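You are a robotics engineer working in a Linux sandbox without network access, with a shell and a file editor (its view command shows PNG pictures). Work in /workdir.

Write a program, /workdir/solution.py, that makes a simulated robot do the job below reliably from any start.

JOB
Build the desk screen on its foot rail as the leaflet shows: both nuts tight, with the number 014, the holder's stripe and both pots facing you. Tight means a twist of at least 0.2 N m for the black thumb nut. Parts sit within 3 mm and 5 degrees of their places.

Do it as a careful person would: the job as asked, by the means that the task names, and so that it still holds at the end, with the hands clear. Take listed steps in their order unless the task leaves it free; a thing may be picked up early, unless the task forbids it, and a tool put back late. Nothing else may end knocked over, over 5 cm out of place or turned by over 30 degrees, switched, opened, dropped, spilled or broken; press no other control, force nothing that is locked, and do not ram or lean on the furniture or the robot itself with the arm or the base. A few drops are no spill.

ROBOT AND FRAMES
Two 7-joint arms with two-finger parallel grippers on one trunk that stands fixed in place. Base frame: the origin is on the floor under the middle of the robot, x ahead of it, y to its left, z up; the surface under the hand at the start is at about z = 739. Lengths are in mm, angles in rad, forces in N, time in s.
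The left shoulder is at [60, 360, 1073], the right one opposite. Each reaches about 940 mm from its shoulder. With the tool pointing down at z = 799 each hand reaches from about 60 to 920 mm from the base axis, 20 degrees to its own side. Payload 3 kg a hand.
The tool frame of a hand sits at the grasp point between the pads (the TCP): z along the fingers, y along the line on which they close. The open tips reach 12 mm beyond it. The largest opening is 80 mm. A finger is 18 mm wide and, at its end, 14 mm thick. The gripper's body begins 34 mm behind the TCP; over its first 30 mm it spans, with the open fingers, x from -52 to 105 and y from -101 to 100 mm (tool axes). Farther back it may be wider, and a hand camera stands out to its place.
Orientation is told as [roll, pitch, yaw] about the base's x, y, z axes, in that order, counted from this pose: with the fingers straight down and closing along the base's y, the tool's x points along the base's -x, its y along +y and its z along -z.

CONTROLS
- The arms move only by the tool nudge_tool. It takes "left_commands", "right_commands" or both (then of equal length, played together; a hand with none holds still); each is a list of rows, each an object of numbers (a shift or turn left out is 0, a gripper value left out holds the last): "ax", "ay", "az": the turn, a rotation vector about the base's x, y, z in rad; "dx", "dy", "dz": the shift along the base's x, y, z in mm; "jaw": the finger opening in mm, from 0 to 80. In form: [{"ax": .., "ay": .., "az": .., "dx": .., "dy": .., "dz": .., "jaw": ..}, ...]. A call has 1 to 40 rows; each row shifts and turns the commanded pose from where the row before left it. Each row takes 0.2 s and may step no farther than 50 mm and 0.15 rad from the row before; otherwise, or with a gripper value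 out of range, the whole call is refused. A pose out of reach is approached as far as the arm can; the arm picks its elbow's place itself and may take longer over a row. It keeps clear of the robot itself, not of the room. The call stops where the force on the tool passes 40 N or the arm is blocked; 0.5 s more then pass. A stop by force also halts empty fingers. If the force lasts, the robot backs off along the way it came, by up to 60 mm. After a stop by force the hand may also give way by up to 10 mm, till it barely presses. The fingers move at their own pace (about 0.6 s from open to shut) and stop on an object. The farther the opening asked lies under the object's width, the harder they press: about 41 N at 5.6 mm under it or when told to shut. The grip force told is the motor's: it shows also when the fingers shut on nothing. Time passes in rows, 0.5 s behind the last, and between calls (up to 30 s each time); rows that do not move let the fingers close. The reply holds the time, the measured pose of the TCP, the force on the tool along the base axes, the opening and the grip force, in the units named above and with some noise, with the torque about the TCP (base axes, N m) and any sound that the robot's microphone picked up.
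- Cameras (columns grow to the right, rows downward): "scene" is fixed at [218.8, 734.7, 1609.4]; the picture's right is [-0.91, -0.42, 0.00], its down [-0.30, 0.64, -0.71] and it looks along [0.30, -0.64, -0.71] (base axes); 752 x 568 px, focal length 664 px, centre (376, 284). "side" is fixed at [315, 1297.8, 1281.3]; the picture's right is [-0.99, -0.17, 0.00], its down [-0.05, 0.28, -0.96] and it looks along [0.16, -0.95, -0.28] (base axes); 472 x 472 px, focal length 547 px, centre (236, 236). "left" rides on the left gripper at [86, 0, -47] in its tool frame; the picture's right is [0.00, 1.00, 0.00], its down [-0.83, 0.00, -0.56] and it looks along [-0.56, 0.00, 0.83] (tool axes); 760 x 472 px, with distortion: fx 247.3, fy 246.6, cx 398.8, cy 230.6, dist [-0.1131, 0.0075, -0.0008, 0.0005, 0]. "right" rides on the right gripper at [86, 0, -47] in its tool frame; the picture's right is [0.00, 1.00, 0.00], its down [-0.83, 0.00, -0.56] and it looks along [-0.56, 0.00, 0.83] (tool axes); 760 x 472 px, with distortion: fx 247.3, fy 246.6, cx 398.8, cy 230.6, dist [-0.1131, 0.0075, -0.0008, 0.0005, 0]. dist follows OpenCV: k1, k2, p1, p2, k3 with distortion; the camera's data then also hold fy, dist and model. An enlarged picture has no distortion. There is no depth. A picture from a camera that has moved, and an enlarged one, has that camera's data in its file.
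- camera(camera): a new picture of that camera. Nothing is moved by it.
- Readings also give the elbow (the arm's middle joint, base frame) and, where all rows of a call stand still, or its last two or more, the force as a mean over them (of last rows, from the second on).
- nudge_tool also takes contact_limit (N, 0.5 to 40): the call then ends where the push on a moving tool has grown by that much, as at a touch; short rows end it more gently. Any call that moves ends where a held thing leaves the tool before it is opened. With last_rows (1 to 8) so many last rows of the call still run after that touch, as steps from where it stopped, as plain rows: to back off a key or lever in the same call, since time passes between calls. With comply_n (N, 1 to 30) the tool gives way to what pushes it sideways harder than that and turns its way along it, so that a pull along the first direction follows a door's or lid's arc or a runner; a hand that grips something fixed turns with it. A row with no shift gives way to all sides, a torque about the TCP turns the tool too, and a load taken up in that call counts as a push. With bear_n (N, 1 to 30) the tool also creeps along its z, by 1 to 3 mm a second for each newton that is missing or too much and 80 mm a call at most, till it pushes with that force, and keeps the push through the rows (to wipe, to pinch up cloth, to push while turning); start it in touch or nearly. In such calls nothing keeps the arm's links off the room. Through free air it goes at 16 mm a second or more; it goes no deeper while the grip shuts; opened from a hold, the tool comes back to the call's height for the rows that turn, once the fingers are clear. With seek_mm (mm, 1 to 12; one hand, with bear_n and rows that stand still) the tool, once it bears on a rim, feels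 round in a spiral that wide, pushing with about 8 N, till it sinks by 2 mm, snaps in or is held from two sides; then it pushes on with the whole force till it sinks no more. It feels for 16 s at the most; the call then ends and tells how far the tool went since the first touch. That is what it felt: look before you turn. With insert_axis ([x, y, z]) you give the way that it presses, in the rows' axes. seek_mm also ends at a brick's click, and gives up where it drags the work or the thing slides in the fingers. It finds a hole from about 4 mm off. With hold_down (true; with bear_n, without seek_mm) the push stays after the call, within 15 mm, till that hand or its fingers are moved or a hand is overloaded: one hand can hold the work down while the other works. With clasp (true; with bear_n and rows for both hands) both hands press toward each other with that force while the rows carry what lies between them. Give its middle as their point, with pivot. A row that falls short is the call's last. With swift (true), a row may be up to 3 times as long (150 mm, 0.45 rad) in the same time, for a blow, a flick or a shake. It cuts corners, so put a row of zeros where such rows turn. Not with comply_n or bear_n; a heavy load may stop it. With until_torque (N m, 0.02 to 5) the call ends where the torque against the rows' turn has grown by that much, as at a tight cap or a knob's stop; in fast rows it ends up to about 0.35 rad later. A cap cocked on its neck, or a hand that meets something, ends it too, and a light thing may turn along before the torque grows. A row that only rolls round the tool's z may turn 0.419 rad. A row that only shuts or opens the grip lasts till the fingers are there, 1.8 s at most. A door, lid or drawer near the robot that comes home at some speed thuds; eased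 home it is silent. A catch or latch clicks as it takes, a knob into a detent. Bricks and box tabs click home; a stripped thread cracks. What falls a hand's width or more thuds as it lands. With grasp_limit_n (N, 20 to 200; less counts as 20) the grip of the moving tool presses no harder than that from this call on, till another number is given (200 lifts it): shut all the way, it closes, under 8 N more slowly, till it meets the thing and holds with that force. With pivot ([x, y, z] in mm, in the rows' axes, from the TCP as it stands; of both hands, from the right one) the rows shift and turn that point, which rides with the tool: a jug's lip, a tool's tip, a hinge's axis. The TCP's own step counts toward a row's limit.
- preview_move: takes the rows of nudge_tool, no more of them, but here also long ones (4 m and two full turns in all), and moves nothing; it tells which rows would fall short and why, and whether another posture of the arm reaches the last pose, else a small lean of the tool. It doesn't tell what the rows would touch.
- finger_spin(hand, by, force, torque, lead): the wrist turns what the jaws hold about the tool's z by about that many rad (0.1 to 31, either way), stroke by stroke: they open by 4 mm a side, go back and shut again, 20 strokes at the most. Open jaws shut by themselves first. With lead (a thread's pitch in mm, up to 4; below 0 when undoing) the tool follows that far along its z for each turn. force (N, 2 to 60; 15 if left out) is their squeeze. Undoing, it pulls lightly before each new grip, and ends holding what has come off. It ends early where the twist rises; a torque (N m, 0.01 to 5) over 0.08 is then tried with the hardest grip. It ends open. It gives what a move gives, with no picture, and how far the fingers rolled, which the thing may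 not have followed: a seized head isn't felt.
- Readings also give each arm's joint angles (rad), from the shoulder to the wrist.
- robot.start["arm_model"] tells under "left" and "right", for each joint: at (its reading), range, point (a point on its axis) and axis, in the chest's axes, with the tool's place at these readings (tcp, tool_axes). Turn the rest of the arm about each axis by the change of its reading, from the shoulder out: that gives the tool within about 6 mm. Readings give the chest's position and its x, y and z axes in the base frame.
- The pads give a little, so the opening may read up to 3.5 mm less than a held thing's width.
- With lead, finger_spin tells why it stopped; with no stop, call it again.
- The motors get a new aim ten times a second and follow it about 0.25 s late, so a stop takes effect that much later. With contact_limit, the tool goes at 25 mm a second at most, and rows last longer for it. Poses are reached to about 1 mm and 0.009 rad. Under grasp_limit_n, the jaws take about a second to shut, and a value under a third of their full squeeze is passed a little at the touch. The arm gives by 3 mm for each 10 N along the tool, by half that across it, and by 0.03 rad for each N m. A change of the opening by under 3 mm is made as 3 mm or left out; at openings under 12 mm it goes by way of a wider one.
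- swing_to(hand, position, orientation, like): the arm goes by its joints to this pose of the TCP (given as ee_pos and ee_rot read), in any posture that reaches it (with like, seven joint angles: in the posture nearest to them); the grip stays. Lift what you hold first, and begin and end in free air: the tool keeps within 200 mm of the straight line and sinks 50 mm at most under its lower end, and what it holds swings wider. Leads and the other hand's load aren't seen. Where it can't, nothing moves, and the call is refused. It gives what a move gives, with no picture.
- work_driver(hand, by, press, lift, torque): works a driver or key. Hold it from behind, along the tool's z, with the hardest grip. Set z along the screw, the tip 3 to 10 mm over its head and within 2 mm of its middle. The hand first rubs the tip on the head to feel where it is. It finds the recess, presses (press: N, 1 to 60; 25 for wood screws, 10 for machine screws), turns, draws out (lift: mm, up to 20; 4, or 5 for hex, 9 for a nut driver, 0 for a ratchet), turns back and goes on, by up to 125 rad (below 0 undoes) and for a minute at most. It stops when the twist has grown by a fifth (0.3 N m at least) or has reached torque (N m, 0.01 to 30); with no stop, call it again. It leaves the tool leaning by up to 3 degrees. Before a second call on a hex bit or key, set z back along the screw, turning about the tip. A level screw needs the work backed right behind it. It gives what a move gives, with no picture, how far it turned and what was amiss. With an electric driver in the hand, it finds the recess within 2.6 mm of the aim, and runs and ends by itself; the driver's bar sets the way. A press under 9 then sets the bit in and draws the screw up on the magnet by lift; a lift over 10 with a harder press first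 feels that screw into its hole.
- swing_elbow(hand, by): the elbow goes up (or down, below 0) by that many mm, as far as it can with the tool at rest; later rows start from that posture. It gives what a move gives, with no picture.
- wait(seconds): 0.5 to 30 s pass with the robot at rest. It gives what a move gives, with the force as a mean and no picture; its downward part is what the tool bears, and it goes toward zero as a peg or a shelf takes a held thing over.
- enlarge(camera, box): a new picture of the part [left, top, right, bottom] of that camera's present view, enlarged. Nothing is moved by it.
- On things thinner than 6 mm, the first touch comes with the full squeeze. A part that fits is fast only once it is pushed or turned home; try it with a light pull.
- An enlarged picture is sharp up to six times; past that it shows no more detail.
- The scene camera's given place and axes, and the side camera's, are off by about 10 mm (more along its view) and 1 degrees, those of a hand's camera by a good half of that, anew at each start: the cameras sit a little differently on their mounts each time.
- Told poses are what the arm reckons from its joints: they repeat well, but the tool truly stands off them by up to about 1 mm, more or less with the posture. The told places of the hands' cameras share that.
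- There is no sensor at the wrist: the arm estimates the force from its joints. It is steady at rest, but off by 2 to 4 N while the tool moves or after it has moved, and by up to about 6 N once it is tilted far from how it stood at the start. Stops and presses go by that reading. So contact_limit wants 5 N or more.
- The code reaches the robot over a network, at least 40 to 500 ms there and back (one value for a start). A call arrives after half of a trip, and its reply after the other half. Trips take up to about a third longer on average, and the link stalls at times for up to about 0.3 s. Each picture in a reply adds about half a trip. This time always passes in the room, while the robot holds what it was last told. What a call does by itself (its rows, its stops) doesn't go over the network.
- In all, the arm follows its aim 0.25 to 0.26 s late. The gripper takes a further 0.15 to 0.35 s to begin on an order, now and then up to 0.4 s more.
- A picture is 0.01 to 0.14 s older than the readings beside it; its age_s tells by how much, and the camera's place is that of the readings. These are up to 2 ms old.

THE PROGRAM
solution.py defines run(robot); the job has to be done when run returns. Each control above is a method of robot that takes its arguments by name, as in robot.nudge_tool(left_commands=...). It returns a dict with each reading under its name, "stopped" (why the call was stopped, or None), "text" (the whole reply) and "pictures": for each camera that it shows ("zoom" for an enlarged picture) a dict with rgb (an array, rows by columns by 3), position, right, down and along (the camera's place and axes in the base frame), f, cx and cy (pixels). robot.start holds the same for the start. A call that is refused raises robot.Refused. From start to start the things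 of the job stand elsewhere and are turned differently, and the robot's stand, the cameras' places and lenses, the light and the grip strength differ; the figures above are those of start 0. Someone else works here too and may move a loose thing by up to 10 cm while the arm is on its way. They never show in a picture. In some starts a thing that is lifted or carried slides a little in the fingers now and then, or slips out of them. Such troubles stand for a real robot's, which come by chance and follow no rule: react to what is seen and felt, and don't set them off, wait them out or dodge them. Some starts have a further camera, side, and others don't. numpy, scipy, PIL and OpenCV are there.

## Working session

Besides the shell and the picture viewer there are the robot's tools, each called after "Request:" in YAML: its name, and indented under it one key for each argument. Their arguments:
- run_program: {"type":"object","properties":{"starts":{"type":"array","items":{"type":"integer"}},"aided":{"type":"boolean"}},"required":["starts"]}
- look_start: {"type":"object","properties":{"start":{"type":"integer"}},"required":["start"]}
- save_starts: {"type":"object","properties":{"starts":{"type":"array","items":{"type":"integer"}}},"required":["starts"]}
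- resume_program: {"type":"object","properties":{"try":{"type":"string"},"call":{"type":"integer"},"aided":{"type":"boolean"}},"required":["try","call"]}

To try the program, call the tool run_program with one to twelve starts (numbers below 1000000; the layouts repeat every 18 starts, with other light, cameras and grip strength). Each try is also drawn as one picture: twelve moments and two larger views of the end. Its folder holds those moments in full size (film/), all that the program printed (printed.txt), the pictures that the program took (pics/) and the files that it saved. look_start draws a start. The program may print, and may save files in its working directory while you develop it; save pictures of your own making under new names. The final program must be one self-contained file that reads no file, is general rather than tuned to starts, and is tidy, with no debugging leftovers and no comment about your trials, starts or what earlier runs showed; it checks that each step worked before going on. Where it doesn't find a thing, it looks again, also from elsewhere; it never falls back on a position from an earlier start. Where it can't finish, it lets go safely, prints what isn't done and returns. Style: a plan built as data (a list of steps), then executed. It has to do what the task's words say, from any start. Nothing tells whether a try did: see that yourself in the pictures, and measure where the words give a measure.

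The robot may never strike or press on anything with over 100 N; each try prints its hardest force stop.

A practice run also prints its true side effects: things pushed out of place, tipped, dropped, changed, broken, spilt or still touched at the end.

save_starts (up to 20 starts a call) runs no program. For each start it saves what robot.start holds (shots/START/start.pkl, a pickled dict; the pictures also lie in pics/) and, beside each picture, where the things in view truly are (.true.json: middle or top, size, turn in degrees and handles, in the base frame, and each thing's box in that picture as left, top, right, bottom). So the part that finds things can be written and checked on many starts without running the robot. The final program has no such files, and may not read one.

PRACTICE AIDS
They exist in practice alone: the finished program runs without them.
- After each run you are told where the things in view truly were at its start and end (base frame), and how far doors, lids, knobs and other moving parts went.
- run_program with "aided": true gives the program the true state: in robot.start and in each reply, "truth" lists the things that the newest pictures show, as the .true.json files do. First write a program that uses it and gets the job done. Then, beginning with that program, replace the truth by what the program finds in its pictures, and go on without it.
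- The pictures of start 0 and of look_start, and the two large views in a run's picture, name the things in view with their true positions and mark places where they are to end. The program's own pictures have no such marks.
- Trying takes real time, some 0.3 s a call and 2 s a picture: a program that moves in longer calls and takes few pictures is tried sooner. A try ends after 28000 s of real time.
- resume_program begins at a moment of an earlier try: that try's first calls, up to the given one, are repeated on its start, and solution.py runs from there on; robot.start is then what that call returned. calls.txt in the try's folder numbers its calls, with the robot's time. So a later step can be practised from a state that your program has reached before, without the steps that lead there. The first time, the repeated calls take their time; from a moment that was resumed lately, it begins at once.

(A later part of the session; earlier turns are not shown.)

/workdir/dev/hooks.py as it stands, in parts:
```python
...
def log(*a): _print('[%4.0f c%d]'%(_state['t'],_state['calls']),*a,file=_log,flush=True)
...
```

Request:
run_program:
  starts: [18,20,21,23,26,28]
  aided: true

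```text
start 18: the program ran to its end; ended at 2316 s after 1365 calls; force stops 0; side effects: none; picture: runs/027_start18/film.png
truly, at the start (base frame, mm): grooved post middle [614.0, -480.0, 871.0], turned 180.0 degrees; grooved post middle [644.0, -410.0, 871.0], turned 63.0 degrees; cloth panel middle [607.0, 304.0, 798.0], turned 0.0 degrees; cloth panel middle [607.0, 229.0, 798.0], turned 0.0 degrees; pocket rail middle [448.0, -55.0, 755.0], turned -101.0 degrees; green pen cup middle [424.0, -415.0, 779.0], turned 70.0 degrees; orange clip caddy middle [717.0, -234.0, 759.0], turned -57.0 degrees; top rail middle [394.0, -66.0, 747.0], turned -101.0 degrees; blue number holder middle [487.0, -142.0, 752.0], turned -76.0 degrees; figure zero tile middle [349.0, 71.0, 771.0], turned -104.0 degrees; figure one tile middle [334.0, 9.0, 771.0], turned -104.0 degrees; figure four tile middle [366.0, 138.0, 771.0], turned -104.0 degrees; black thumb nut middle [456.0, -264.0, 748.0], turned -9.0 degrees; black thumb nut middle [606.0, -591.0, 748.0], turned 126.0 degrees; tile stand middle [349.0, 71.0, 747.0], turned -104.0 degrees; post board middle [534.0, -477.0, 755.0], turned -102.0 degrees
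truly, at the end (base frame, mm): grooved post middle [612.0, 97.0, 888.0], turned -105.0 degrees; grooved post middle [520.0, -328.0, 888.0], turned 76.0 degrees; cloth panel middle [566.0, -115.0, 807.0], turned -102.0 degrees; cloth panel middle [566.0, -115.0, 939.0], turned -102.0 degrees; pocket rail middle [560.0, -114.0, 873.0], turned -102.0 degrees; green pen cup middle [508.0, -210.0, 844.0], turned -102.0 degrees; orange clip caddy middle [551.0, -3.0, 863.0], turned -102.0 degrees; top rail middle [566.0, -115.0, 998.0], turned -102.0 degrees; blue number holder middle [566.0, -115.0, 1008.0], turned -102.0 degrees; figure zero tile middle [574.0, -73.0, 1037.0], turned -102.0 degrees; figure one tile middle [566.0, -114.0, 1037.0], turned -101.0 degrees; figure four tile middle [557.0, -156.0, 1037.0], turned -102.0 degrees; black thumb nut middle [520.0, -328.0, 1014.0], turned 146.0 degrees; black thumb nut middle [612.0, 97.0, 1014.0], turned 138.0 degrees; post board middle [534.0, -477.0, 755.0], turned -102.0 degrees
The right nut may not be tight.
cup: the right hand finds no free way
cup: the cup isn't where it was
The desk screen is built.

start 20: the program ran to its end; ended at 3038 s after 1423 calls; force stops 0; side effects: none; picture: runs/027_start20/film.png
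truly, at the start (base frame, mm): grooved post middle [568.0, -117.0, 854.0], turned -146.0 degrees; grooved post middle [614.0, -225.0, 751.0], turned -66.0 degrees; cloth panel middle [513.0, 416.0, 791.0], turned 28.0 degrees; cloth panel middle [544.0, 359.0, 791.0], turned 28.0 degrees; pocket rail middle [498.0, 16.0, 753.0], turned -80.0 degrees; green pen cup middle [708.0, -36.0, 774.0], turned 167.0 degrees; orange clip caddy middle [622.0, -397.0, 757.0], turned 65.0 degrees; top rail middle [442.0, 24.0, 746.0], turned -81.0 degrees; blue number holder middle [555.0, 72.0, 751.0], turned -96.0 degrees; figure zero tile middle [351.0, 146.0, 767.0], turned -72.0 degrees; figure one tile middle [368.0, 93.0, 767.0], turned -72.0 degrees; figure four tile middle [333.0, 203.0, 767.0], turned -72.0 degrees; black thumb nut middle [499.0, -259.0, 747.0], turned -103.0 degrees; black thumb nut middle [507.0, -366.0, 747.0], turned -88.0 degrees; tile stand middle [351.0, 146.0, 747.0], turned -72.0 degrees; panel stand middle [528.0, 387.0, 754.0], turned -62.0 degrees
truly, at the end (base frame, mm): grooved post middle [582.0, 224.0, 869.0], turned -82.0 degrees; grooved post middle [651.0, -149.0, 869.0], turned 98.0 degrees; cloth panel middle [616.0, 37.0, 798.0], turned -79.0 degrees; cloth panel middle [616.0, 38.0, 914.0], turned -79.0 degrees; pocket rail middle [611.0, 36.0, 856.0], turned -79.0 degrees; green pen cup middle [603.0, -60.0, 830.0], turned -79.0 degrees; orange clip caddy middle [567.0, 122.0, 847.0], turned -79.0 degrees; top rail middle [616.0, 38.0, 965.0], turned -79.0 degrees; blue number holder middle [616.0, 39.0, 974.0], turned -80.0 degrees; figure zero tile middle [610.0, 75.0, 999.0], turned -80.0 degrees; figure one tile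 middle [616.0, 40.0, 999.0], turned -80.0 degrees; figure four tile middle [623.0, 2.0, 999.0], turned -80.0 degrees; black thumb nut middle [582.0, 224.0, 979.0], turned -67.0 degrees; black thumb nut middle [650.0, -149.0, 979.0], turned -13.0 degrees; panel stand middle [528.0, 387.0, 754.0], turned -62.0 degrees
cup: the right arm stopped: stopped (right hand): the held thing left the tool; the commanded pose is now the measured one
cup: the cup has slipped out of the fingers
Not done: cup

start 21: the program ran to its end; ended at 3904 s after 1953 calls; force stops 0; side effects: none; picture: runs/027_start21/film.png
truly, at the start (base frame, mm): grooved post middle [668.0, -6.0, 778.0], turned 10.0 degrees; grooved post middle [744.0, 39.0, 869.0], turned 127.0 degrees; cloth panel middle [534.0, 555.0, 795.0], turned 24.0 degrees; cloth panel middle [564.0, 486.0, 795.0], turned 24.0 degrees; pocket rail middle [564.0, 150.0, 752.0], turned -78.0 degrees; green pen cup middle [608.0, -213.0, 776.0], turned 27.0 degrees; orange clip caddy middle [494.0, -161.0, 756.0], turned 75.0 degrees; top rail middle [493.0, 147.0, 743.0], turned -80.0 degrees; blue number holder middle [637.0, 13.0, 749.0], turned 115.0 degrees; figure zero tile middle [414.0, 233.0, 768.0], turned -81.0 degrees; figure one tile middle [424.0, 169.0, 768.0], turned -81.0 degrees; figure four tile middle [403.0, 302.0, 768.0], turned -81.0 degrees; black thumb nut middle [613.0, -331.0, 744.0], turned 167.0 degrees; black thumb nut middle [641.0, -132.0, 744.0], turned -31.0 degrees; holder rest middle [455.0, 8.0, 744.0], turned -80.0 degrees; post board middle [865.0, -43.0, 752.0], turned -110.0 degrees
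truly, at the end (base frame, mm): grooved post middle [713.0, -60.0, 886.0], turned -83.0 degrees; grooved post middle [637.0, 375.0, 886.0], turned 97.0 degrees; cloth panel middle [675.0, 157.0, 804.0], turned -80.0 degrees; cloth panel middle [675.0, 158.0, 939.0], turned -80.0 degrees; pocket rail middle [669.0, 156.0, 871.0], turned -80.0 degrees; green pen cup middle [608.0, -213.0, 776.0], turned 27.0 degrees; orange clip caddy middle [494.0, -161.0, 756.0], turned 75.0 degrees; top rail middle [676.0, 159.0, 998.0], turned -80.0 degrees; blue number holder middle [676.0, 158.0, 1009.0], turned -79.0 degrees; figure zero tile middle [668.0, 200.0, 1038.0], turned -79.0 degrees; figure one tile middle [675.0, 158.0, 1038.0], turned -79.0 degrees; figure four tile middle [740.0, 96.0, 739.0], turned 35.0 degrees; black thumb nut middle [637.0, 375.0, 1015.0], turned 154.0 degrees; black thumb nut middle [713.0, -60.0, 1015.0], turned -74.0 degrees; panel stand middle [549.0, 520.0, 753.0], turned -66.0 degrees
tile 4: the tile 4 doesn't go in
tile 4: the tile 4 doesn't go in
tile 4: the tile 4 doesn't go in
tile 4: the tile 4 doesn't go in
tile 4: the tile 4 doesn't go in
tile 4: the tile 4 isn't where it was
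tile 4: there is no way to move the tile 4
tile 4: there is no way to move the tile 4
tile 4: there is no way to move the tile 4
Not done: tile 4, caddy, cup

start 23: the program ran to its end; ended at 2076 s after 1043 calls; force stops 0; side effects: none; picture: runs/027_start23/film.png
truly, at the start (base frame, mm): grooved post middle [744.0, 19.0, 874.0], turned -26.0 degrees; grooved post middle [480.0, -280.0, 874.0], turned -91.0 degrees; cloth panel middle [526.0, 590.0, 801.0], turned 8.0 degrees; cloth panel middle [537.0, 516.0, 801.0], turned 8.0 degrees; pocket rail middle [467.0, 179.0, 758.0], turned -88.0 degrees; green pen cup middle [547.0, -31.0, 782.0], turned 13.0 degrees; orange clip caddy middle [674.0, -318.0, 762.0], turned -124.0 degrees; top rail middle [407.0, 161.0, 749.0], turned -87.0 degrees; blue number holder middle [608.0, 113.0, 761.0], turned -20.0 degrees; figure zero tile middle [326.0, 260.0, 774.0], turned -84.0 degrees; figure one tile middle [332.0, 197.0, 774.0], turned -84.0 degrees; figure four tile middle [319.0, 329.0, 774.0], turned -84.0 degrees; black thumb nut middle [502.0, -166.0, 750.0], turned 180.0 degrees; black thumb nut middle [377.0, -301.0, 750.0], turned -152.0 degrees; panel stand middle [532.0, 553.0, 759.0], turned -82.0 degrees; desk screen leaflet middle [853.0, 543.0, 870.0], turned -86.0 degrees
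truly, at the end (base frame, mm): grooved post middle [575.0, 364.0, 891.0], turned -89.0 degrees; grooved post middle [602.0, -72.0, 891.0], turned -89.0 degrees; cloth panel middle [588.0, 146.0, 942.0], turned -86.0 degrees; cloth panel middle [588.0, 146.0, 809.0], turned -86.0 degrees; pocket rail middle [582.0, 145.0, 876.0], turned -86.0 degrees; green pen cup middle [799.0, -358.0, 782.0], turned -3.0 degrees; orange clip caddy middle [674.0, -318.0, 762.0], turned -124.0 degrees; top rail middle [589.0, 145.0, 1001.0], turned -86.0 degrees; blue number holder middle [680.0, 93.0, 753.0], turned -51.0 degrees; figure zero tile middle [326.0, 260.0, 774.0], turned -84.0 degrees; figure one tile middle [332.0, 197.0, 774.0], turned -84.0 degrees; figure four tile middle [319.0, 329.0, 774.0], turned -84.0 degrees; black thumb nut middle [575.0, 364.0, 1017.0], turned -11.0 degrees; black thumb nut middle [602.0, -72.0, 1017.0], turned 135.0 degrees; panel stand middle [532.0, 553.0, 759.0], turned -82.0 degrees
lower panel: the holder has slipped out of the fingers
left nut: the nut isn't under the hand
The right nut may not be tight.
holder: no holder is in sight
holder: there is no way to move the holder
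holder: no holder is in sight
holder: no holder is in sight
holder: no holder is in sight
holder: no holder is in sight
holder: no holder is in sight
holder: no holder is in sight
holder: no holder is in sight
Not done: holder, tile 0, tile 1, tile 4, caddy, cup

start 26: the program ran to its end; ended at 3483 s after 1904 calls; force stops 0; side effects: none; picture: runs/027_start26/film.png
truly, at the start (base frame, mm): grooved post middle [528.0, -131.0, 871.0], turned 175.0 degrees; grooved post middle [610.0, -328.0, 871.0], turned 56.0 degrees; cloth panel middle [659.0, 442.0, 803.0], turned 2.0 degrees; cloth panel middle [661.0, 372.0, 803.0], turned 2.0 degrees; pocket rail middle [762.0, -14.0, 763.0], turned -111.0 degrees; green pen cup middle [814.0, -312.0, 786.0], turned 111.0 degrees; orange clip caddy middle [579.0, -21.0, 767.0], turned -104.0 degrees; top rail middle [513.0, 81.0, 755.0], turned -96.0 degrees; blue number holder middle [652.0, 130.0, 762.0], turned -106.0 degrees; figure zero tile middle [475.0, 232.0, 778.0], turned -94.0 degrees; figure one tile middle [471.0, 173.0, 778.0], turned -94.0 degrees; figure four tile middle [479.0, 296.0, 778.0], turned -94.0 degrees; black thumb nut middle [530.0, -303.0, 756.0], turned 163.0 degrees; black thumb nut middle [440.0, -152.0, 756.0], turned -156.0 degrees; panel stand middle [660.0, 407.0, 764.0], turned -88.0 degrees; tile stand middle [475.0, 232.0, 756.0], turned -94.0 degrees
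truly, at the end (base frame, mm): grooved post middle [714.0, 263.0, 887.0], turned 82.0 degrees; grooved post middle [670.0, -141.0, 887.0], turned 81.0 degrees; cloth panel middle [692.0, 61.0, 811.0], turned -96.0 degrees; cloth panel middle [692.0, 61.0, 935.0], turned -96.0 degrees; pocket rail middle [686.0, 61.0, 873.0], turned -96.0 degrees; green pen cup middle [648.0, -35.0, 845.0], turned -96.0 degrees; orange clip caddy middle [668.0, 163.0, 864.0], turned -96.0 degrees; top rail middle [693.0, 62.0, 990.0], turned -96.0 degrees; blue number holder middle [693.0, 61.0, 999.0], turned -96.0 degrees; figure zero tile middle [697.0, 100.0, 1027.0], turned -96.0 degrees; figure one tile middle [693.0, 62.0, 1027.0], turned -96.0 degrees; figure four tile middle [689.0, 21.0, 1027.0], turned -96.0 degrees; black thumb nut middle [670.0, -141.0, 1005.0], turned 36.0 degrees; black thumb nut middle [714.0, 263.0, 1005.0], turned 73.0 degrees
Not done: cup

start 28: the program ran to its end; ended at 124 s after 53 calls; force stops 0; side effects: none; picture: runs/027_start28/film.png
truly, at the start (base frame, mm): grooved post middle [516.0, -326.0, 867.0], turned -53.0 degrees; grooved post middle [644.0, -564.0, 757.0], turned -1.0 degrees; cloth panel middle [640.0, 466.0, 799.0], turned -13.0 degrees; cloth panel middle [625.0, 399.0, 799.0], turned -13.0 degrees; pocket rail middle [747.0, 33.0, 760.0], turned -76.0 degrees; green pen cup middle [557.0, -247.0, 782.0], turned 119.0 degrees; orange clip caddy middle [902.0, -117.0, 764.0], turned 69.0 degrees; top rail middle [551.0, 75.0, 752.0], turned -101.0 degrees; blue number holder middle [440.0, -190.0, 763.0], turned 96.0 degrees; figure zero tile middle [451.0, 132.0, 774.0], turned -87.0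 degrees; figure one tile middle [454.0, 73.0, 774.0], turned -87.0 degrees; figure four tile middle [449.0, 196.0, 774.0], turned -87.0 degrees; black thumb nut middle [747.0, -217.0, 753.0], turned 77.0 degrees; black thumb nut middle [517.0, -405.0, 753.0], turned 38.0 degrees; holder rest middle [457.0, -134.0, 753.0], turned -98.0 degrees; tile stand middle [451.0, 132.0, 752.0], turned -87.0 degrees
truly, at the end (base frame, mm): grooved post middle [513.0, -327.0, 867.0], turned -53.0 degrees; grooved post middle [644.0, -564.0, 757.0], turned -1.0 degrees; cloth panel middle [640.0, 466.0, 799.0], turned -13.0 degrees; cloth panel middle [625.0, 399.0, 799.0], turned -13.0 degrees; pocket rail middle [747.0, 33.0, 760.0], turned -76.0 degrees; green pen cup middle [557.0, -247.0, 782.0], turned 119.0 degrees; orange clip caddy middle [902.0, -117.0, 764.0], turned 69.0 degrees; top rail middle [551.0, 75.0, 752.0], turned -101.0 degrees; blue number holder middle [440.0, -190.0, 763.0], turned 96.0 degrees; figure zero tile middle [451.0, 132.0, 774.0], turned -87.0 degrees; figure one tile middle [454.0, 73.0, 774.0], turned -87.0 degrees; figure four tile middle [449.0, 196.0, 774.0], turned -87.0 degrees; black thumb nut middle [747.0, -217.0, 753.0], turned 77.0 degrees; black thumb nut middle [517.0, -405.0, 753.0], turned 38.0 degrees
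left post: the left hand finds no free way
left post: the left hand finds no free way
left post: the left hand finds no free way
left post: the left hand finds no free way
left post: the left hand finds no free way
left post: the left hand finds no free way
left post: the left hand finds no free way
left post: the left hand finds no free way
left post: the left hand finds no free way
Not done: left post, right post, lower panel, pocket rail, upper panel, top rail, left nut, right nut, holder, tile 0, tile 1, tile 4, caddy, cup
```

```bash
cd /workdir; cat > dev/lg <<'P'
#!/bin/bash
# lg RUN from-pattern nlines [exclude] [width]
awk -v p="$2" '$0~p{f=1} f' /workdir/runs/$1*/log.txt | grep -v "${4:-bring\|swing\|search\|MOVE}" | sed 's/  */ /g; s/\[ /[/g; s/stop nudge_tool //; s/stopped in row//; s/(\(left\|right\) hand): the force on the tool changed by as much as was asked; the/touch/' | cut -c1-${5:-170} | head -$3
P
chmod +x dev/lg; dev/lg 027_start28 . 22; echo; dev/lg 027_start18 "MOVE left nut" 58 "bring\|swing\|search\|MOVE\|picked\|CARRY" 120
```

```text
[26 c24] survey o000 size 0.978 table 744.6 [True, True] tol:54[552 76] pol:52[752 35] nut:58[748 -216] nut:49[518 -405] cup:39[561 -245] cay:53[907 -117] pal:60[625 400]
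[65 c32] study post merit 0.67 [-0.1 -0.4 0. 0. 0. -0.2] low 0.0 err(-0.1 0.6 -1.1|-1 0) o001
[65 c32] CARRY left post: post from [516. -325. 853.] left w23.5 tilt 22>23 at [-1. 0. 212.] cost 4.5 SEAT
[87 c44] picked w 23.5 F [-1.2 -1.3 -1.1] o002
[87 c44] PRINT left post: the left hand finds no free way
[87 c44] CARRY left post: post from [515. -326. 898.] left w23.5 tilt 22>22 at [-1. 0. 212.] cost 5.3 SEAT
[87 c44] PRINT left post: the left hand finds no free way
[87 c44] CARRY left post: post from [515. -326. 898.] left w23.5 tilt 22>23 at [-1. 0. 212.] cost 5.8 SEAT
[87 c44] PRINT left post: the left hand finds no free way
[87 c44] CARRY left post: post from [515. -326. 898.] left w23.5 tilt 22>22 at [-1. 0. 212.] cost 7.3 SEAT
[87 c44] PRINT left post: the left hand finds no free way
[87 c44] CARRY left post: post from [515. -326. 898.] left w23.5 tilt 22>23 at [-1. 0. 212.] cost 7.8 SEAT
[87 c44] PRINT left post: the left hand finds no free way
[87 c44] CARRY left post: post from [515. -326. 898.] left w23.5 tilt 22>22 at [-1. 0. 212.] cost 9.3 SEAT
[87 c44] PRINT left post: the left hand finds no free way
[87 c44] CARRY left post: post from [515. -326. 898.] left w23.5 tilt 22>23 at [-1. 0. 212.] cost 9.7 to [399. -72.] up [0. 0. 1.]
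[87 c44] PRINT left post: the left hand finds no free way
[87 c44] CARRY left post: post from [515. -326. 898.] left w23.5 tilt 22>23 at [-1. 0. 212.] cost 9.8 to [402. -63.] up [0. 0. 1.]
[87 c44] PRINT left post: the left hand finds no free way
[87 c44] CARRY left post: post from [515. -326. 898.] left w23.5 tilt 22>23 at [-1. 0. 212.] cost 9.8 SEAT
[87 c44] PRINT left post: the left hand finds no free way
[87 c44] CARRY right post: post from [515. -326. 898.] left w23.5 tilt 22>23 at [-1. 0. 212.] cost 10.0 to [408. -322.] up [0. 0. 1.]

[604 c389] study nut merit 0.59 [-0.4 0.3 0. 0. 0. 57. ] low 0.0 err(-0.6 0.0 -1.3|0 0) o029
[636 c413] sight off 2.2 err(-1.3 1.6 -0.4|0 1) shifts [-1.2 1.3 1. ] [-1. 0.9 1.5] [-1.4 1.3 0.1] o031
[644 c420] slide_in True [-0.3 0.1 6.7 -0.9 3.4 -0.3]
[652 c421] stop finger_spin right None F [-0.6 -0.9 0.4] M [10. 20. -170.] w 44.3 fingers rolled: 2.496 strokes: 2
[652 c422] nut height 5.8 o032
[715 c424] stop finger_spin right None F [-0.8 -1. -0.3] M [80. 10. 70.] w 44.3 fingers rolled: 15.708 strokes: 6
[715 c425] nut height 3.3 o033
[778 c427] stop finger_spin right None F [2.7 -1. 2.3] M [-250. 390. -90.] w 44.3 fingers rolled: 15.708 strokes: 6
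[778 c428] nut height 0.9 o034
[814 c430] stop finger_spin right the twist at the wrist rose to the torque asked for F [0.1 0. 2.7] M [-60. 160. -100.]
[814 c431] nut height 0.1 o035
[841 c447] twist 0.26
[841 c447] screwed: tcp over goal 17.2 M [130. 20. 230.]
[860 c460] study nut merit 0.57 [-0.6 0.1 0. 0. -0. 262.6] low 0.0 err(-0.6 1.1 -1.3|0 0) o036
[899 c479] left  8 touch c F [-1.2 0.3 0.9] M [80. -90. 220.] w 28.3 
[923 c495] study nut merit 0.59 [-2.1 0.7 -0. -0. -0. -174. ] low -0.0 err(-0.9 -2.0 -1.3|0 0) o038
[956 c519] sight off 1.5 err(0.8 0.2 0.1|0 1) shifts [-0.7 0.3 1.4] [-0.9 -0.7 1.7] [0.3 -0.2 0.3] o040
[966 c527] slide_in True [0.2 -0.8 6.9 -0.1 -0.1 1.4]
[974 c528] stop finger_spin right None F [1.3 -0.3 2.3] M [100. 170. -20.] w 44.6 fingers rolled: 2.496 strokes: 2
[974 c529] nut height 5.7 o041
[1036 c531] stop finger_spin right None F [0.4 -2.6 2. ] M [310. 150. 90.] w 44.6 fingers rolled: 16.232 strokes: 6
[1036 c532] nut height 2.8 o042
[1097 c534] stop finger_spin right None F [-0.4 -1.7 1.8] M [100. -60. 30.] w 44.6 fingers rolled: 15.708 strokes: 6
[1097 c535] nut height 0.9 o043
[1133 c537] stop finger_spin right the twist at the wrist rose to the torque asked for F [-0.2 -1. 0.7] M [0. 100. -70.]
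[1133 c538] nut height -0.0 o044
[1160 c554] twist 0.06
[1172 c555] stop finger_spin right the twist at the wrist rose to the torque asked for F [1. -0.5 3.2] M [-110. 90. 100.
[1172 c556] nut height 1.4 o045
[1199 c572] twist -0.09
[1210 c573] stop finger_spin right the twist at the wrist rose to the torque asked for F [-1.3 0.4 1.3] M [-130. -130. -
[1210 c574] nut height 0.2 o046
[1238 c590] twist 0.00
[1249 c591] stop finger_spin right the twist at the wrist rose to the torque asked for F [-0.8 -2.9 1.6] M [400. 70. -70
[1249 c592] nut height 0.4 o047
[1276 c608] twist 0.06
[1287 c609] stop finger_spin right the twist at the wrist rose to the torque asked for F [0.3 -0.9 0. ] M [60. -40. 10.]
[1287 c610] nut height 0.5 o048
[1314 c626] twist 0.03
[1326 c627] stop finger_spin right the twist at the wrist rose to the torque asked for F [-0.1 -1.5 -0.3] M [-110. 40. -
[1326 c627] PRINT The right nut may not be tight.
[1326 c627] screwed: tcp over goal 17.8 M [-110. 40. -150.]
[1342 c640] study holder merit 0.54 [-0.9 0. 0.4 0. 1.4 -0. ] low 0.0 err(-1.3 0.7 -1.2|-0 0) o049
[1377 c663] sight off 2.3 err(0.5 1.1 -0.9|0 0) shifts o051
[1382 c665] left  8 touch c F [-0.7 0.3 1.1] M [-230. 50. 150.] w 17.0 
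[1401 c680] study holder merit 0.46 [-2.6 -1.3 0.5 -52.4 3.4 -5.9] low 2.5 err(-1.2 1.5 1.6|0 0) o052
[1437 c705] sight off 1.6 err(-0.3 0.1 -0.1|-0 -0) shifts [-0.9 0.4 0.2] [-1.5 1. -0.4] [-1.1 -0.2 0.2] o054
[1449 c715] hangs_back 0.1 o055
[1451 c716] slide_in True [0. 0.7 -0.1 2.1 3.7 -0.9]
[1475 c733] confirm holder merit 0.66 [0.7 0.7 -0.1 12.8 0.6 -0.8] low 255.0 err(-0.5 0.0 -0.4|-0 1) o056
[1492 c744] study tile 0 merit 0.73 ev 11 17 11 [-0. 1.8 0. 0. 0. 38.8] low 4.2 err(0.4 1.2 -1.0|2 0) o057
[1529 c769] sight off 2.0 err(-0.8 -0.2 0.2|-0 0) shifts [-1.1 2. 1.4] [-0.4 -1. 1.4] [-0.7 0.1 0.2] o059
[1540 c777] right  7 touch F [0.4 -2.6 2.5] M [210. 180. 30.] w 6.2 
[1540 c777] slide_in False [-0.2 0.2 11.2 5.1 2.5 -1.2]
[1554 c789] sight off 0.4 err(-0.9 -0.1 -0.5|-0 0) shifts [-1.3 1.9 1.4] [-0.3 -1.4 1.4] [-0.9 -0.1 0.1] o060
[1565 c797] right  7 touch F [-0.5 -0.8 1.8] M [10. 10. -20.] w 6.2 
[1565 c797] slide_in False [0.3 0.4 11.2 -2.4 0.8 -1.9]
[1580 c809] sight off 0.9 err(-1.1 -0.3 -0.1|-0 0) shifts [-1.2 1.9 1.4] [-0.8 -0.8 1.4] [-0.8 -0.4 0.1] o061
```

```bash
cd /workdir; wc -l dev/src/*; cat dev/src/70_skills*
```

```text
    10 dev/src/00_head.py
   145 dev/src/10_geometry.py
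   129 dev/src/20_shape.py
   130 dev/src/25_parts.py
    34 dev/src/26_steps.py
    86 dev/src/27_grips.py
   191 dev/src/30_fit.py
   221 dev/src/35_survey.py
   164 dev/src/37_find.py
   239 dev/src/40_arm.py
    71 dev/src/50_world.py
    40 dev/src/55_subject.py
   241 dev/src/60_plan.py
   418 dev/src/70_skills.py
    11 dev/src/80_run.py
  2130 total
# ---------------------------------------------------------------- looking, carrying and fitting

SURVEY_HEIGHT = 1160.0
STATIONS = [((480, 60, 0), (480, -480, 0)), ((480, 270, 0), (480, -270, 0)), ((480, 480, 0), (480, -60, 0)),
            ((640, 500, -90), (620, -30, 90)), ((660, 260, -90), (660, -260, 90)),
            ((620, 30, -90), (640, -500, 90))]  # x, y and yaw of the left and the right hand
PECKS = [(0, 0), (0, 0), (1.3, 0), (-1.3, 0), (0, 1.3), (0, -1.3)]  # where a part is tried, beside where its seat is seen
NUT_PITCH, NUT_TORQUE = 1.0, 0.35


class Trouble(Exception):
    """A move or a check has failed."""


class Builder:
    def __init__(self, robot):
        self.robot, self.hands = robot, [Hand(robot, name) for name in ("left", "right")]
        self.world, self.surveys = World(), 0
        self.planner = Planner(self.world, self.hands)

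    def other(self, hand):
        return self.hands[hand is self.hands[0]]

    # ---- moving

    @staticmethod
    def check_hold(hand):
        part = hand.load
        if part and hand.width < 1.5:
            hand.load = part.pose = None
            raise Trouble(f"the {part.kind} has slipped out of the fingers")

    def check_move(self, hand):
        self.check_hold(hand)
        if hand.stopped:
            raise Trouble(f"the {hand.name} arm stopped: {hand.stopped}")

    def go(self, hand, *path, **options):
        """A move that should meet nothing."""
        hand.move(*path, **options)
        self.check_move(hand)

    def travel(self, hand, goal, jaw=None):
        """Goes to the goal round all that is known. False if there is no way."""
        jaw = None if hand.load else jaw or OPEN
        way = self.planner.way(hand, goal, jaw)
        if way is None:
            return False
        stages, postures = way
        with self.planner.attempt(hand, goal):
            if apart(hand.aim, stages[0])[0] > 1:
                self.go(hand, stages[0], stride=35)
            if jaw and abs(jaw - hand.jaw) > 1:
                hand.set_jaw(jaw)
            for stage, joints in zip(stages[1:], postures[1:]):
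                hand.swing(stage, joints)
                self.check_move(hand)
            self.go(hand, goal, goal, stride=35)
        return True

    def reach(self, hand, goal, jaw=None):
        self.park(self.other(hand))
        if not self.travel(hand, goal, jaw):
            raise Trouble(f"the {hand.name} hand finds no free way")

    def park(self, hand):
        if apart(hand.aim, hand.parking)[0] > 10 and not self.travel(hand, hand.parking):
            raise Trouble(f"the {hand.name} hand finds no way to stand clear")

    def bring(self, hand, goal, **options):
        """Moves what the hand holds straight to the goal. False if it was stopped."""
        arrived = hand.move(goal @ inverse(hand.load.pose) @ hand.aim, **{"swing": 0.05, **options})
        self.check_hold(hand)
        return arrived

    # ---- looking

    def survey(self):
        """Looks the table over with both hands' cameras, each time from other places."""
        if self.world.foot:
            for hand in self.hands:
                self.park(hand)
        elif not self.surveys:
            move_together({hand: pose((*hand.pose[:2, 3], SURVEY_HEIGHT), DOWN) for hand in self.hands})
        views, shift = [], self.planner.random.uniform((-60, -50, -20), (20, 50, 20)) * (self.surveys > 0)
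        for station in STATIONS:
            move_together({hand: pose(shift + (x, y, SURVEY_HEIGHT), pointing(np.radians(yaw)))
                           for hand, (x, y, yaw) in zip(self.hands, station)})
            for hand in self.hands:
                hand.calibrate()
                views.append(hand.snap([185, 35, 615, 302]))
        move_together({hand: hand.parking for hand in self.hands})
        self.surveys += 1
        self.world.take_stock(views)
        for hand, view in zip(self.hands, views[-2:]):
            hand.mount = inverse(view.tool) @ view.camera

    def watch(self, hand, subject, count=2):
        """Close views of the subject from different sides."""
        views = []
        for _ in range(count):
            if any(self.travel(hand, tool) for tool in self.planner.viewpoints(hand, subject, views)[:3]):
                views.append(hand.look(subject.points))
                views[-1].screens = Boxes.join([views[-1].screens, self.other(hand).gripper])
        return views

    def align(self, views, seat, joint):
        """Shifts the views so that they show the seat where that is known to be."""
        leeway = (1.5, 1.5, 1.2, 0.003, 0.003, 0.7 / seat.shape.hull.half[0, 0])
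        for view in views:
            fit = fit_pose(seat.shape, seat.pose, [view], 3.5, leeway, self.world.screens(seat))
            view.shift((joint - apply(fit.pose @ inverse(seat.pose), joint)) * (fit.merit > 0.3))

    def meetings(self, part, step):
        """The points where the part meets its seats, each with that seat."""
        seats = [other for other in self.world.known if other.fixed and other.kind == step.seat]
        return [(min(seats, key=lambda seat: np.linalg.norm(seat.middle - joint)), joint)
                for joint in apply(part.pose, self.world.size * np.array(step.joints))]

    def inspect(self, part, step=None):
        """Makes sure from near by where and how a part lies; with a step, how it sits on that step's seat."""
        world = self.world
        kin = [other for other in world.parts if other is part or {part.kind, other.kind} <= set(TILES) and not other.fixed]
        for _ in kin:
            hand = min(self.hands, key=lambda hand: np.linalg.norm(hand.chain.shoulder - part.middle)
                       + 0.3 * np.linalg.norm(hand.pose[:3, 3] - part.middle))
            self.park(self.other(hand))
            screens = world.screens(part)
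            views = self.watch(hand, Subject([part], part.middle, np.inf, screens))
            if not views:
                return
            if step:
                self.align(views, *self.meetings(part, step)[0])
            finder = Finder(Survey(views, world.table, world.greys))
            fit, seen = max(((finder.study(other, part.pose, screens), other) for other in kin), key=lambda item: item[0].evidence)
            if fit.merit > 0.25:
                part.pose, seen.pose = seen.pose, fit.pose
            if fit.merit <= 0.25 or part.pose is None:
                break
            if seen is part:
                return
        part.pose = None
        raise Trouble(f"the {part.kind} isn't where it was")

    def glance(self, hand):
        """A view of the held part by that hand's own camera."""
        edges = hand.load.shape.edges[:, :3]
        return hand.look(apply(hand.load.pose, edges[np.linalg.norm(apply(inverse(hand.grasp), edges)[:, :2], axis=1) < 70]), 15)

    def find_held(self, hand, views, expected):
        """Fits the held part, which can only have slid or turned between the pads."""
        part = hand.load
        for slide, swing in ((4, 0.05), (15, 0.2), (50, 0.4)):
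            leeway = leeway_about(expected, hand.pose[:3, 1], slide, 1.5, swing, 0.006)
            fit = search_pose(part.shape, expected, views, leeway, self.world.screens(part), hand.grasp[:3, 3])
            if fit.merit > 0.55:
                break
        return fit

    def sight(self, hand, step=None):
        """Finds with both hands' cameras how the held part stands to its seat. Gives how far off it was."""
        part, helper, views = hand.load, self.other(hand), []
        meetings = sorted(self.meetings(part, step), key=lambda item: hand.side * item[1][1]) if step else [(part, part.middle)]
        for count, (seat, joint) in zip((2, 1), meetings):
            screens = Boxes.join([hand.boxes] + [other.opaque for other in self.world.known if other not in (part, seat)])
            new = self.watch(helper, Subject([part, seat], joint, 85, screens), count)
            new += [self.glance(hand)] if len(meetings) == 1 else []
            if step:
                self.align(new, seat, joint)
            views += new
        fit = self.find_held(hand, views, part.pose)
        if fit.merit < 0.25:
            raise Trouble(f"the held {part.kind} can't be made out")
        corners = part.shape.hull.corners()[0]
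        off = np.linalg.norm(apply(fit.pose, corners) - apply(part.pose, corners), axis=1).max()
        part.pose, hand.grasp = fit.pose, inverse(fit.pose) @ hand.pose
        return off

    def hangs_back(self, hand, step, before):
        """How far the held part's joints have been pushed up in the fingers since the glance before."""
        joints, heights = self.world.size * np.array(step.joints), []
        for view in (before, self.glance(hand)):
            fit = self.find_held(hand, [view], view.tool @ inverse(hand.grasp))
            heights.append(apply(fit.pose, joints)[:, 2] - apply(view.tool @ inverse(hand.grasp), joints)[:, 2])
        return (heights[1] - heights[0]).max()

    # ---- taking and leaving

    def opening(self, part, tool, width):
        """The widest opening up to 12 mm a side that keeps the fingers off the other things."""
        openings = np.minimum(width + np.array([24, 18, 13, 8]), OPEN)
        boxes = hands_at(np.array([tool] * len(openings)), openings, BACK)
        gaps = boxes.gaps(self.world.obstacles([part])[1:], 4.0).reshape(len(openings), -1).min(1)
        return openings[np.argmax(gaps > gaps.max() - 0.5)]

    def pick(self, carry):
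        hand, part, grips = carry.hand, carry.part, self.planner.grips(carry.part)
        grip, width = grips.tools[carry.grip], grips.widths[carry.grip]
        self.reach(hand, part.pose @ grip @ pose(-BACK * Z), self.opening(part, part.pose @ grip, width))
        edges = part.shape.edges[:, :3]
        view = hand.look(apply(part.pose, edges[np.linalg.norm(edges - grip[:3, 3], axis=1) < 60]))
        fit = search_pose(part.shape, part.pose, [view], leeway_about(part.pose, Z, 3, 0.5, 0.02, 0.003), self.world.screens(part))
        if fit.support < 0.35:
            part.pose = None
            raise Trouble(f"the {part.kind} isn't under the hand")
        part.pose = fit.pose
        self.go(hand, part.pose @ grip @ pose(-(BACK - 8) * Z))
        self.go(hand, part.pose @ grip, stride=5, contact_limit=10)
        hand.set_jaw(0, grasp_limit_n=30 if part.kind in POTS else 200)
        if not -3.8 < hand.width - width < 2.5:
            raise Trouble(f"the fingers have missed the {part.kind}")
        miss = inverse(part.pose @ grip) @ hand.pose
        hand.load, hand.grip = part, carry.grip
        hand.grasp = grip @ pose(miss[:3, 3] * (1, 0, 1), turn(rotvec(miss[:3, :3]) * Y))
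        self.go(hand, *[shifted(hand.aim, rise * Z) for rise in (2, 5, 9, 14, 20, 30, BACK)])

    def release(self, hand):
        """Opens the fingers and draws them back."""
        part, hand.load = hand.load, None
        hand.set_jaw(self.opening(part, hand.pose, hand.width))
        self.go(hand, hand.aim @ pose(-BACK * Z), stride=12)

    def set_down(self, carry):
        hand, part = carry.hand, carry.part
        self.reach(hand, shifted(carry.goal, BACK * Z) @ hand.grasp)
        if tippy(part.shape, carry.goal):
            self.sight(hand)
        if self.bring(hand, shifted(carry.goal, 8 * Z), stride=5, contact_limit=8):
            self.bring(hand, shifted(carry.goal, -4 * Z), stride=1.5, contact_limit=6)
        self.release(hand)
        part.pose = carry.goal

    def slide_in(self, hand, step, goal):
        """Lowers the held part into its seat by feel. False if it is held up."""
        part, depth = hand.load, step.depth * self.world.size

        def height():
            return part.pose[2, 3] - goal[2, 3]
        before = self.glance(hand)
        for ahead, up, stride in ((step.ahead, 8, 5), (0, 5, 3), (0, -7, 2)):
            if not self.bring(hand, goal @ pose((0, -ahead, depth + up)), stride=stride, contact_limit=7):
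                break
        if height() > depth - 2.5 or part.kind != "nut" and self.hangs_back(hand, step, before) > 3.5:
            return False
        if part.kind == "nut":
            return True
        if height() < 9 or self.bring(hand, shifted(goal, 6 * Z), stride=5, contact_limit=12):
            self.bring(hand, shifted(goal, -3 * Z), stride=2, contact_limit=10)
        return height() < 3

    def seat(self, carry, step):
        hand, part = carry.hand, carry.part
        over = carry.goal @ pose((0, -step.ahead, step.depth * self.world.size + HOVER))
        self.reach(hand, over @ hand.grasp)
        for peck in PECKS:
            for _ in range(3):
                off = self.sight(hand, step)
                self.bring(hand, over, stride=8)
                if off < 6:
                    break
            self.park(self.other(hand))
            if self.slide_in(hand, step, carry.goal @ pose((*peck, 0))):
                break
            self.go(hand, shifted(hand.aim, (over[2, 3] - part.pose[2, 3]) * Z), stride=8)
            self.bring(hand, over, stride=8)
        else:
            raise Trouble(f"the {part.kind} doesn't go in")
        if part.kind == "nut":
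            self.screw(hand, step, carry.goal)
        self.release(hand)
        part.pose, part.fixed = carry.goal, True
        if part.kind in MARKED or part.kind in POTS:
            self.confirm(part, step)

    def confirm(self, part, step):
        """Looks whether a part that merely rests in its seat is there, the right way round. If not, it counts as loose."""
        part.fixed = False
        self.inspect(part, step)
        part.fixed = self.planner.in_place(part, step)

    # ---- the nuts

    def nut_height(self, hand, nut, step, goal):
        """How far over its place the hand's camera sees the nut on its stud."""
        nut.pose = shifted(goal, 3 * Z)
        view = hand.look(apply(nut.pose, nut.shape.edges[:, :3]))
        self.align([view], *self.meetings(nut, step)[0])
        fit = search_pose(nut.shape, nut.pose, [view], np.array([0.7, 0.7, 4, 0.01, 0.01, 0.01]), self.world.screens(nut))
        nut.pose = fit.pose if fit.support > 0.3 else None
        if nut.pose is None:
            raise Trouble("the nut has come off its stud")
        return fit.pose[2, 3] - goal[2, 3]

    def twist(self, hand):
        """Turns what is between the fingers on with the hardest grip. Gives the torque that it withstands."""
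        hand.set_jaw(0, grasp_limit_n=200)
        slack = hand.steady_torque()
        hand.move(hand.aim @ pose(R=turn(0.7 * Z)), swing=0.04)
        return (hand.steady_torque() - slack) @ -hand.pose[:3, 2]

    def screw(self, hand, step, goal):
        """Runs the held nut down its stud and tightens it. Ends holding it."""
        nut, hand.load = hand.load, None
        grips = self.planner.grips(nut)
        home = pose((*hand.pose[:2, 3], (goal @ grips.tools[hand.grip])[2, 3] + 1), hand.pose[:3, :3])
        hand.use("finger_spin", by=2.5, lead=NUT_PITCH, force=35)
        snug = False
        for _ in range(8):
            height = self.nut_height(hand, nut, step, goal)
            self.go(hand, pose(home[:3, 3] + max(height, 0 if snug else 3.5) * Z, hand.aim[:3, :3]), stride=3)
            if snug and height < 3:
                self.go(hand, hand.aim @ pose(R=turn(-0.7 * Z)))
                if self.twist(hand) > 0.17:
                    break
            hand.use("finger_spin", by=31, lead=NUT_PITCH, torque=NUT_TORQUE, force=35)
            snug = bool(hand.stopped)
        else:
            print(f"The {step.name} may not be tight.")
        hand.load = nut

    # ---- the steps

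    def carry_out(self, carry, step):
        tool = self.planner.grips(carry.part).tools[carry.grip]
        if not carry.hand.load:
            with self.planner.attempt(carry.hand, carry.part.pose @ tool):
                self.pick(carry)
        with self.planner.attempt(carry.hand, carry.goal @ tool):
            if carry.seats:
                self.seat(carry, step)
            else:
                self.set_down(carry)

    def advance(self, part, step, aside=False, depth=0):
        """Takes the part one carry further, or else clears away what keeps it from that."""
        if not any(hand.load for hand in self.hands):
            if self.planner.in_place(part, step, 2.0) and not aside:
                self.confirm(part, step)
            else:
                self.inspect(part)
        if part.fixed:
            return
        carry = self.planner.route(part, step, aside)
        if carry:
            return self.carry_out(carry, step)
        blocker = self.planner.blocker(part, step) if depth < 3 and not any(hand.load for hand in self.hands) else None
        if blocker is None:
            raise Trouble(f"there is no way to move the {part.kind}")
        self.advance(blocker, LAST_STEP[blocker.kind], True, depth + 1)

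    def next_move(self, step, tidy):
        """One move toward the end of the step. With tidy, it first moves away what the step would shut in."""
        world, planner = self.world, self.planner
        for hand in self.hands:
            if hand.load:
                own = hand.load.kind == step.kind
                return self.advance(hand.load, step if own else LAST_STEP[hand.load.kind], not own)
        if not any(part.kind == step.kind for part in world.loose):
            raise Trouble(f"no {step.kind} is in sight")
        part = min((part for part in world.loose if part.kind == step.kind),
                   key=lambda part: min(50, (planner.rate_pick(part) + planner.rate_seat(part, step)).min())
                   + min(50, planner.rate_pick(part).min()))
        for other in world.loose:
            if tidy and other is not part and planner.shut_in(other, step):
                return self.advance(other, LAST_STEP[other.kind], True)
        self.advance(part, step)

    def part_of(self, step):
        """The part that the step has built in, if it is done."""
        return next((part for part in self.world.known if part.fixed and self.planner.in_place(part, step)), None)

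    def recover(self):
        """Frees the empty hands, and looks the table over if both are empty."""
        for hand in self.hands:
            if not hand.load and hand.jaw == 0:
                self.release(hand)
        if not any(hand.load for hand in self.hands):
            self.survey()

    def perform(self, step):
        """Works at the step till it is done. False if it gives up."""
        troubles, upset = 0, False
        for _ in range(30):
            if self.part_of(step) or troubles > 8:
                break
            try:
                if upset:
                    self.recover()
                upset = False
                self.next_move(step, tidy=troubles < 4)
            except (Trouble, self.robot.Refused) as trouble:
                print(f"{step.name}: {trouble}")
                troubles, upset = troubles + 1, True
        return self.part_of(step) is not None

    def review(self):
        """Looks the finished screen over for parts that later moves have knocked off. True if all is in place."""
        for step in PLAN:
            if step.kind in MARKED or step.kind in POTS:
                with suppress(Trouble):
                    self.confirm(self.part_of(step), step)
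                if not self.part_of(step):
                    return False
        return True

    def stand_clear(self):
        """Sets down what the hands still hold and takes them out of the way."""
        for hand in sorted(self.hands, key=lambda hand: hand.load is None):
            with suppress(Trouble, self.robot.Refused):
                if hand.load:
                    self.advance(hand.load, LAST_STEP[hand.load.kind], True)
            with suppress(Trouble, self.robot.Refused):
                if hand.load:
                    drop = lowest(hand.load.shape, hand.load.pose) - self.world.table + 3
                    hand.move(shifted(hand.aim, -drop * Z), stride=4, contact_limit=6)
                if hand.jaw == 0:
                    self.release(hand)
                self.park(hand)
```

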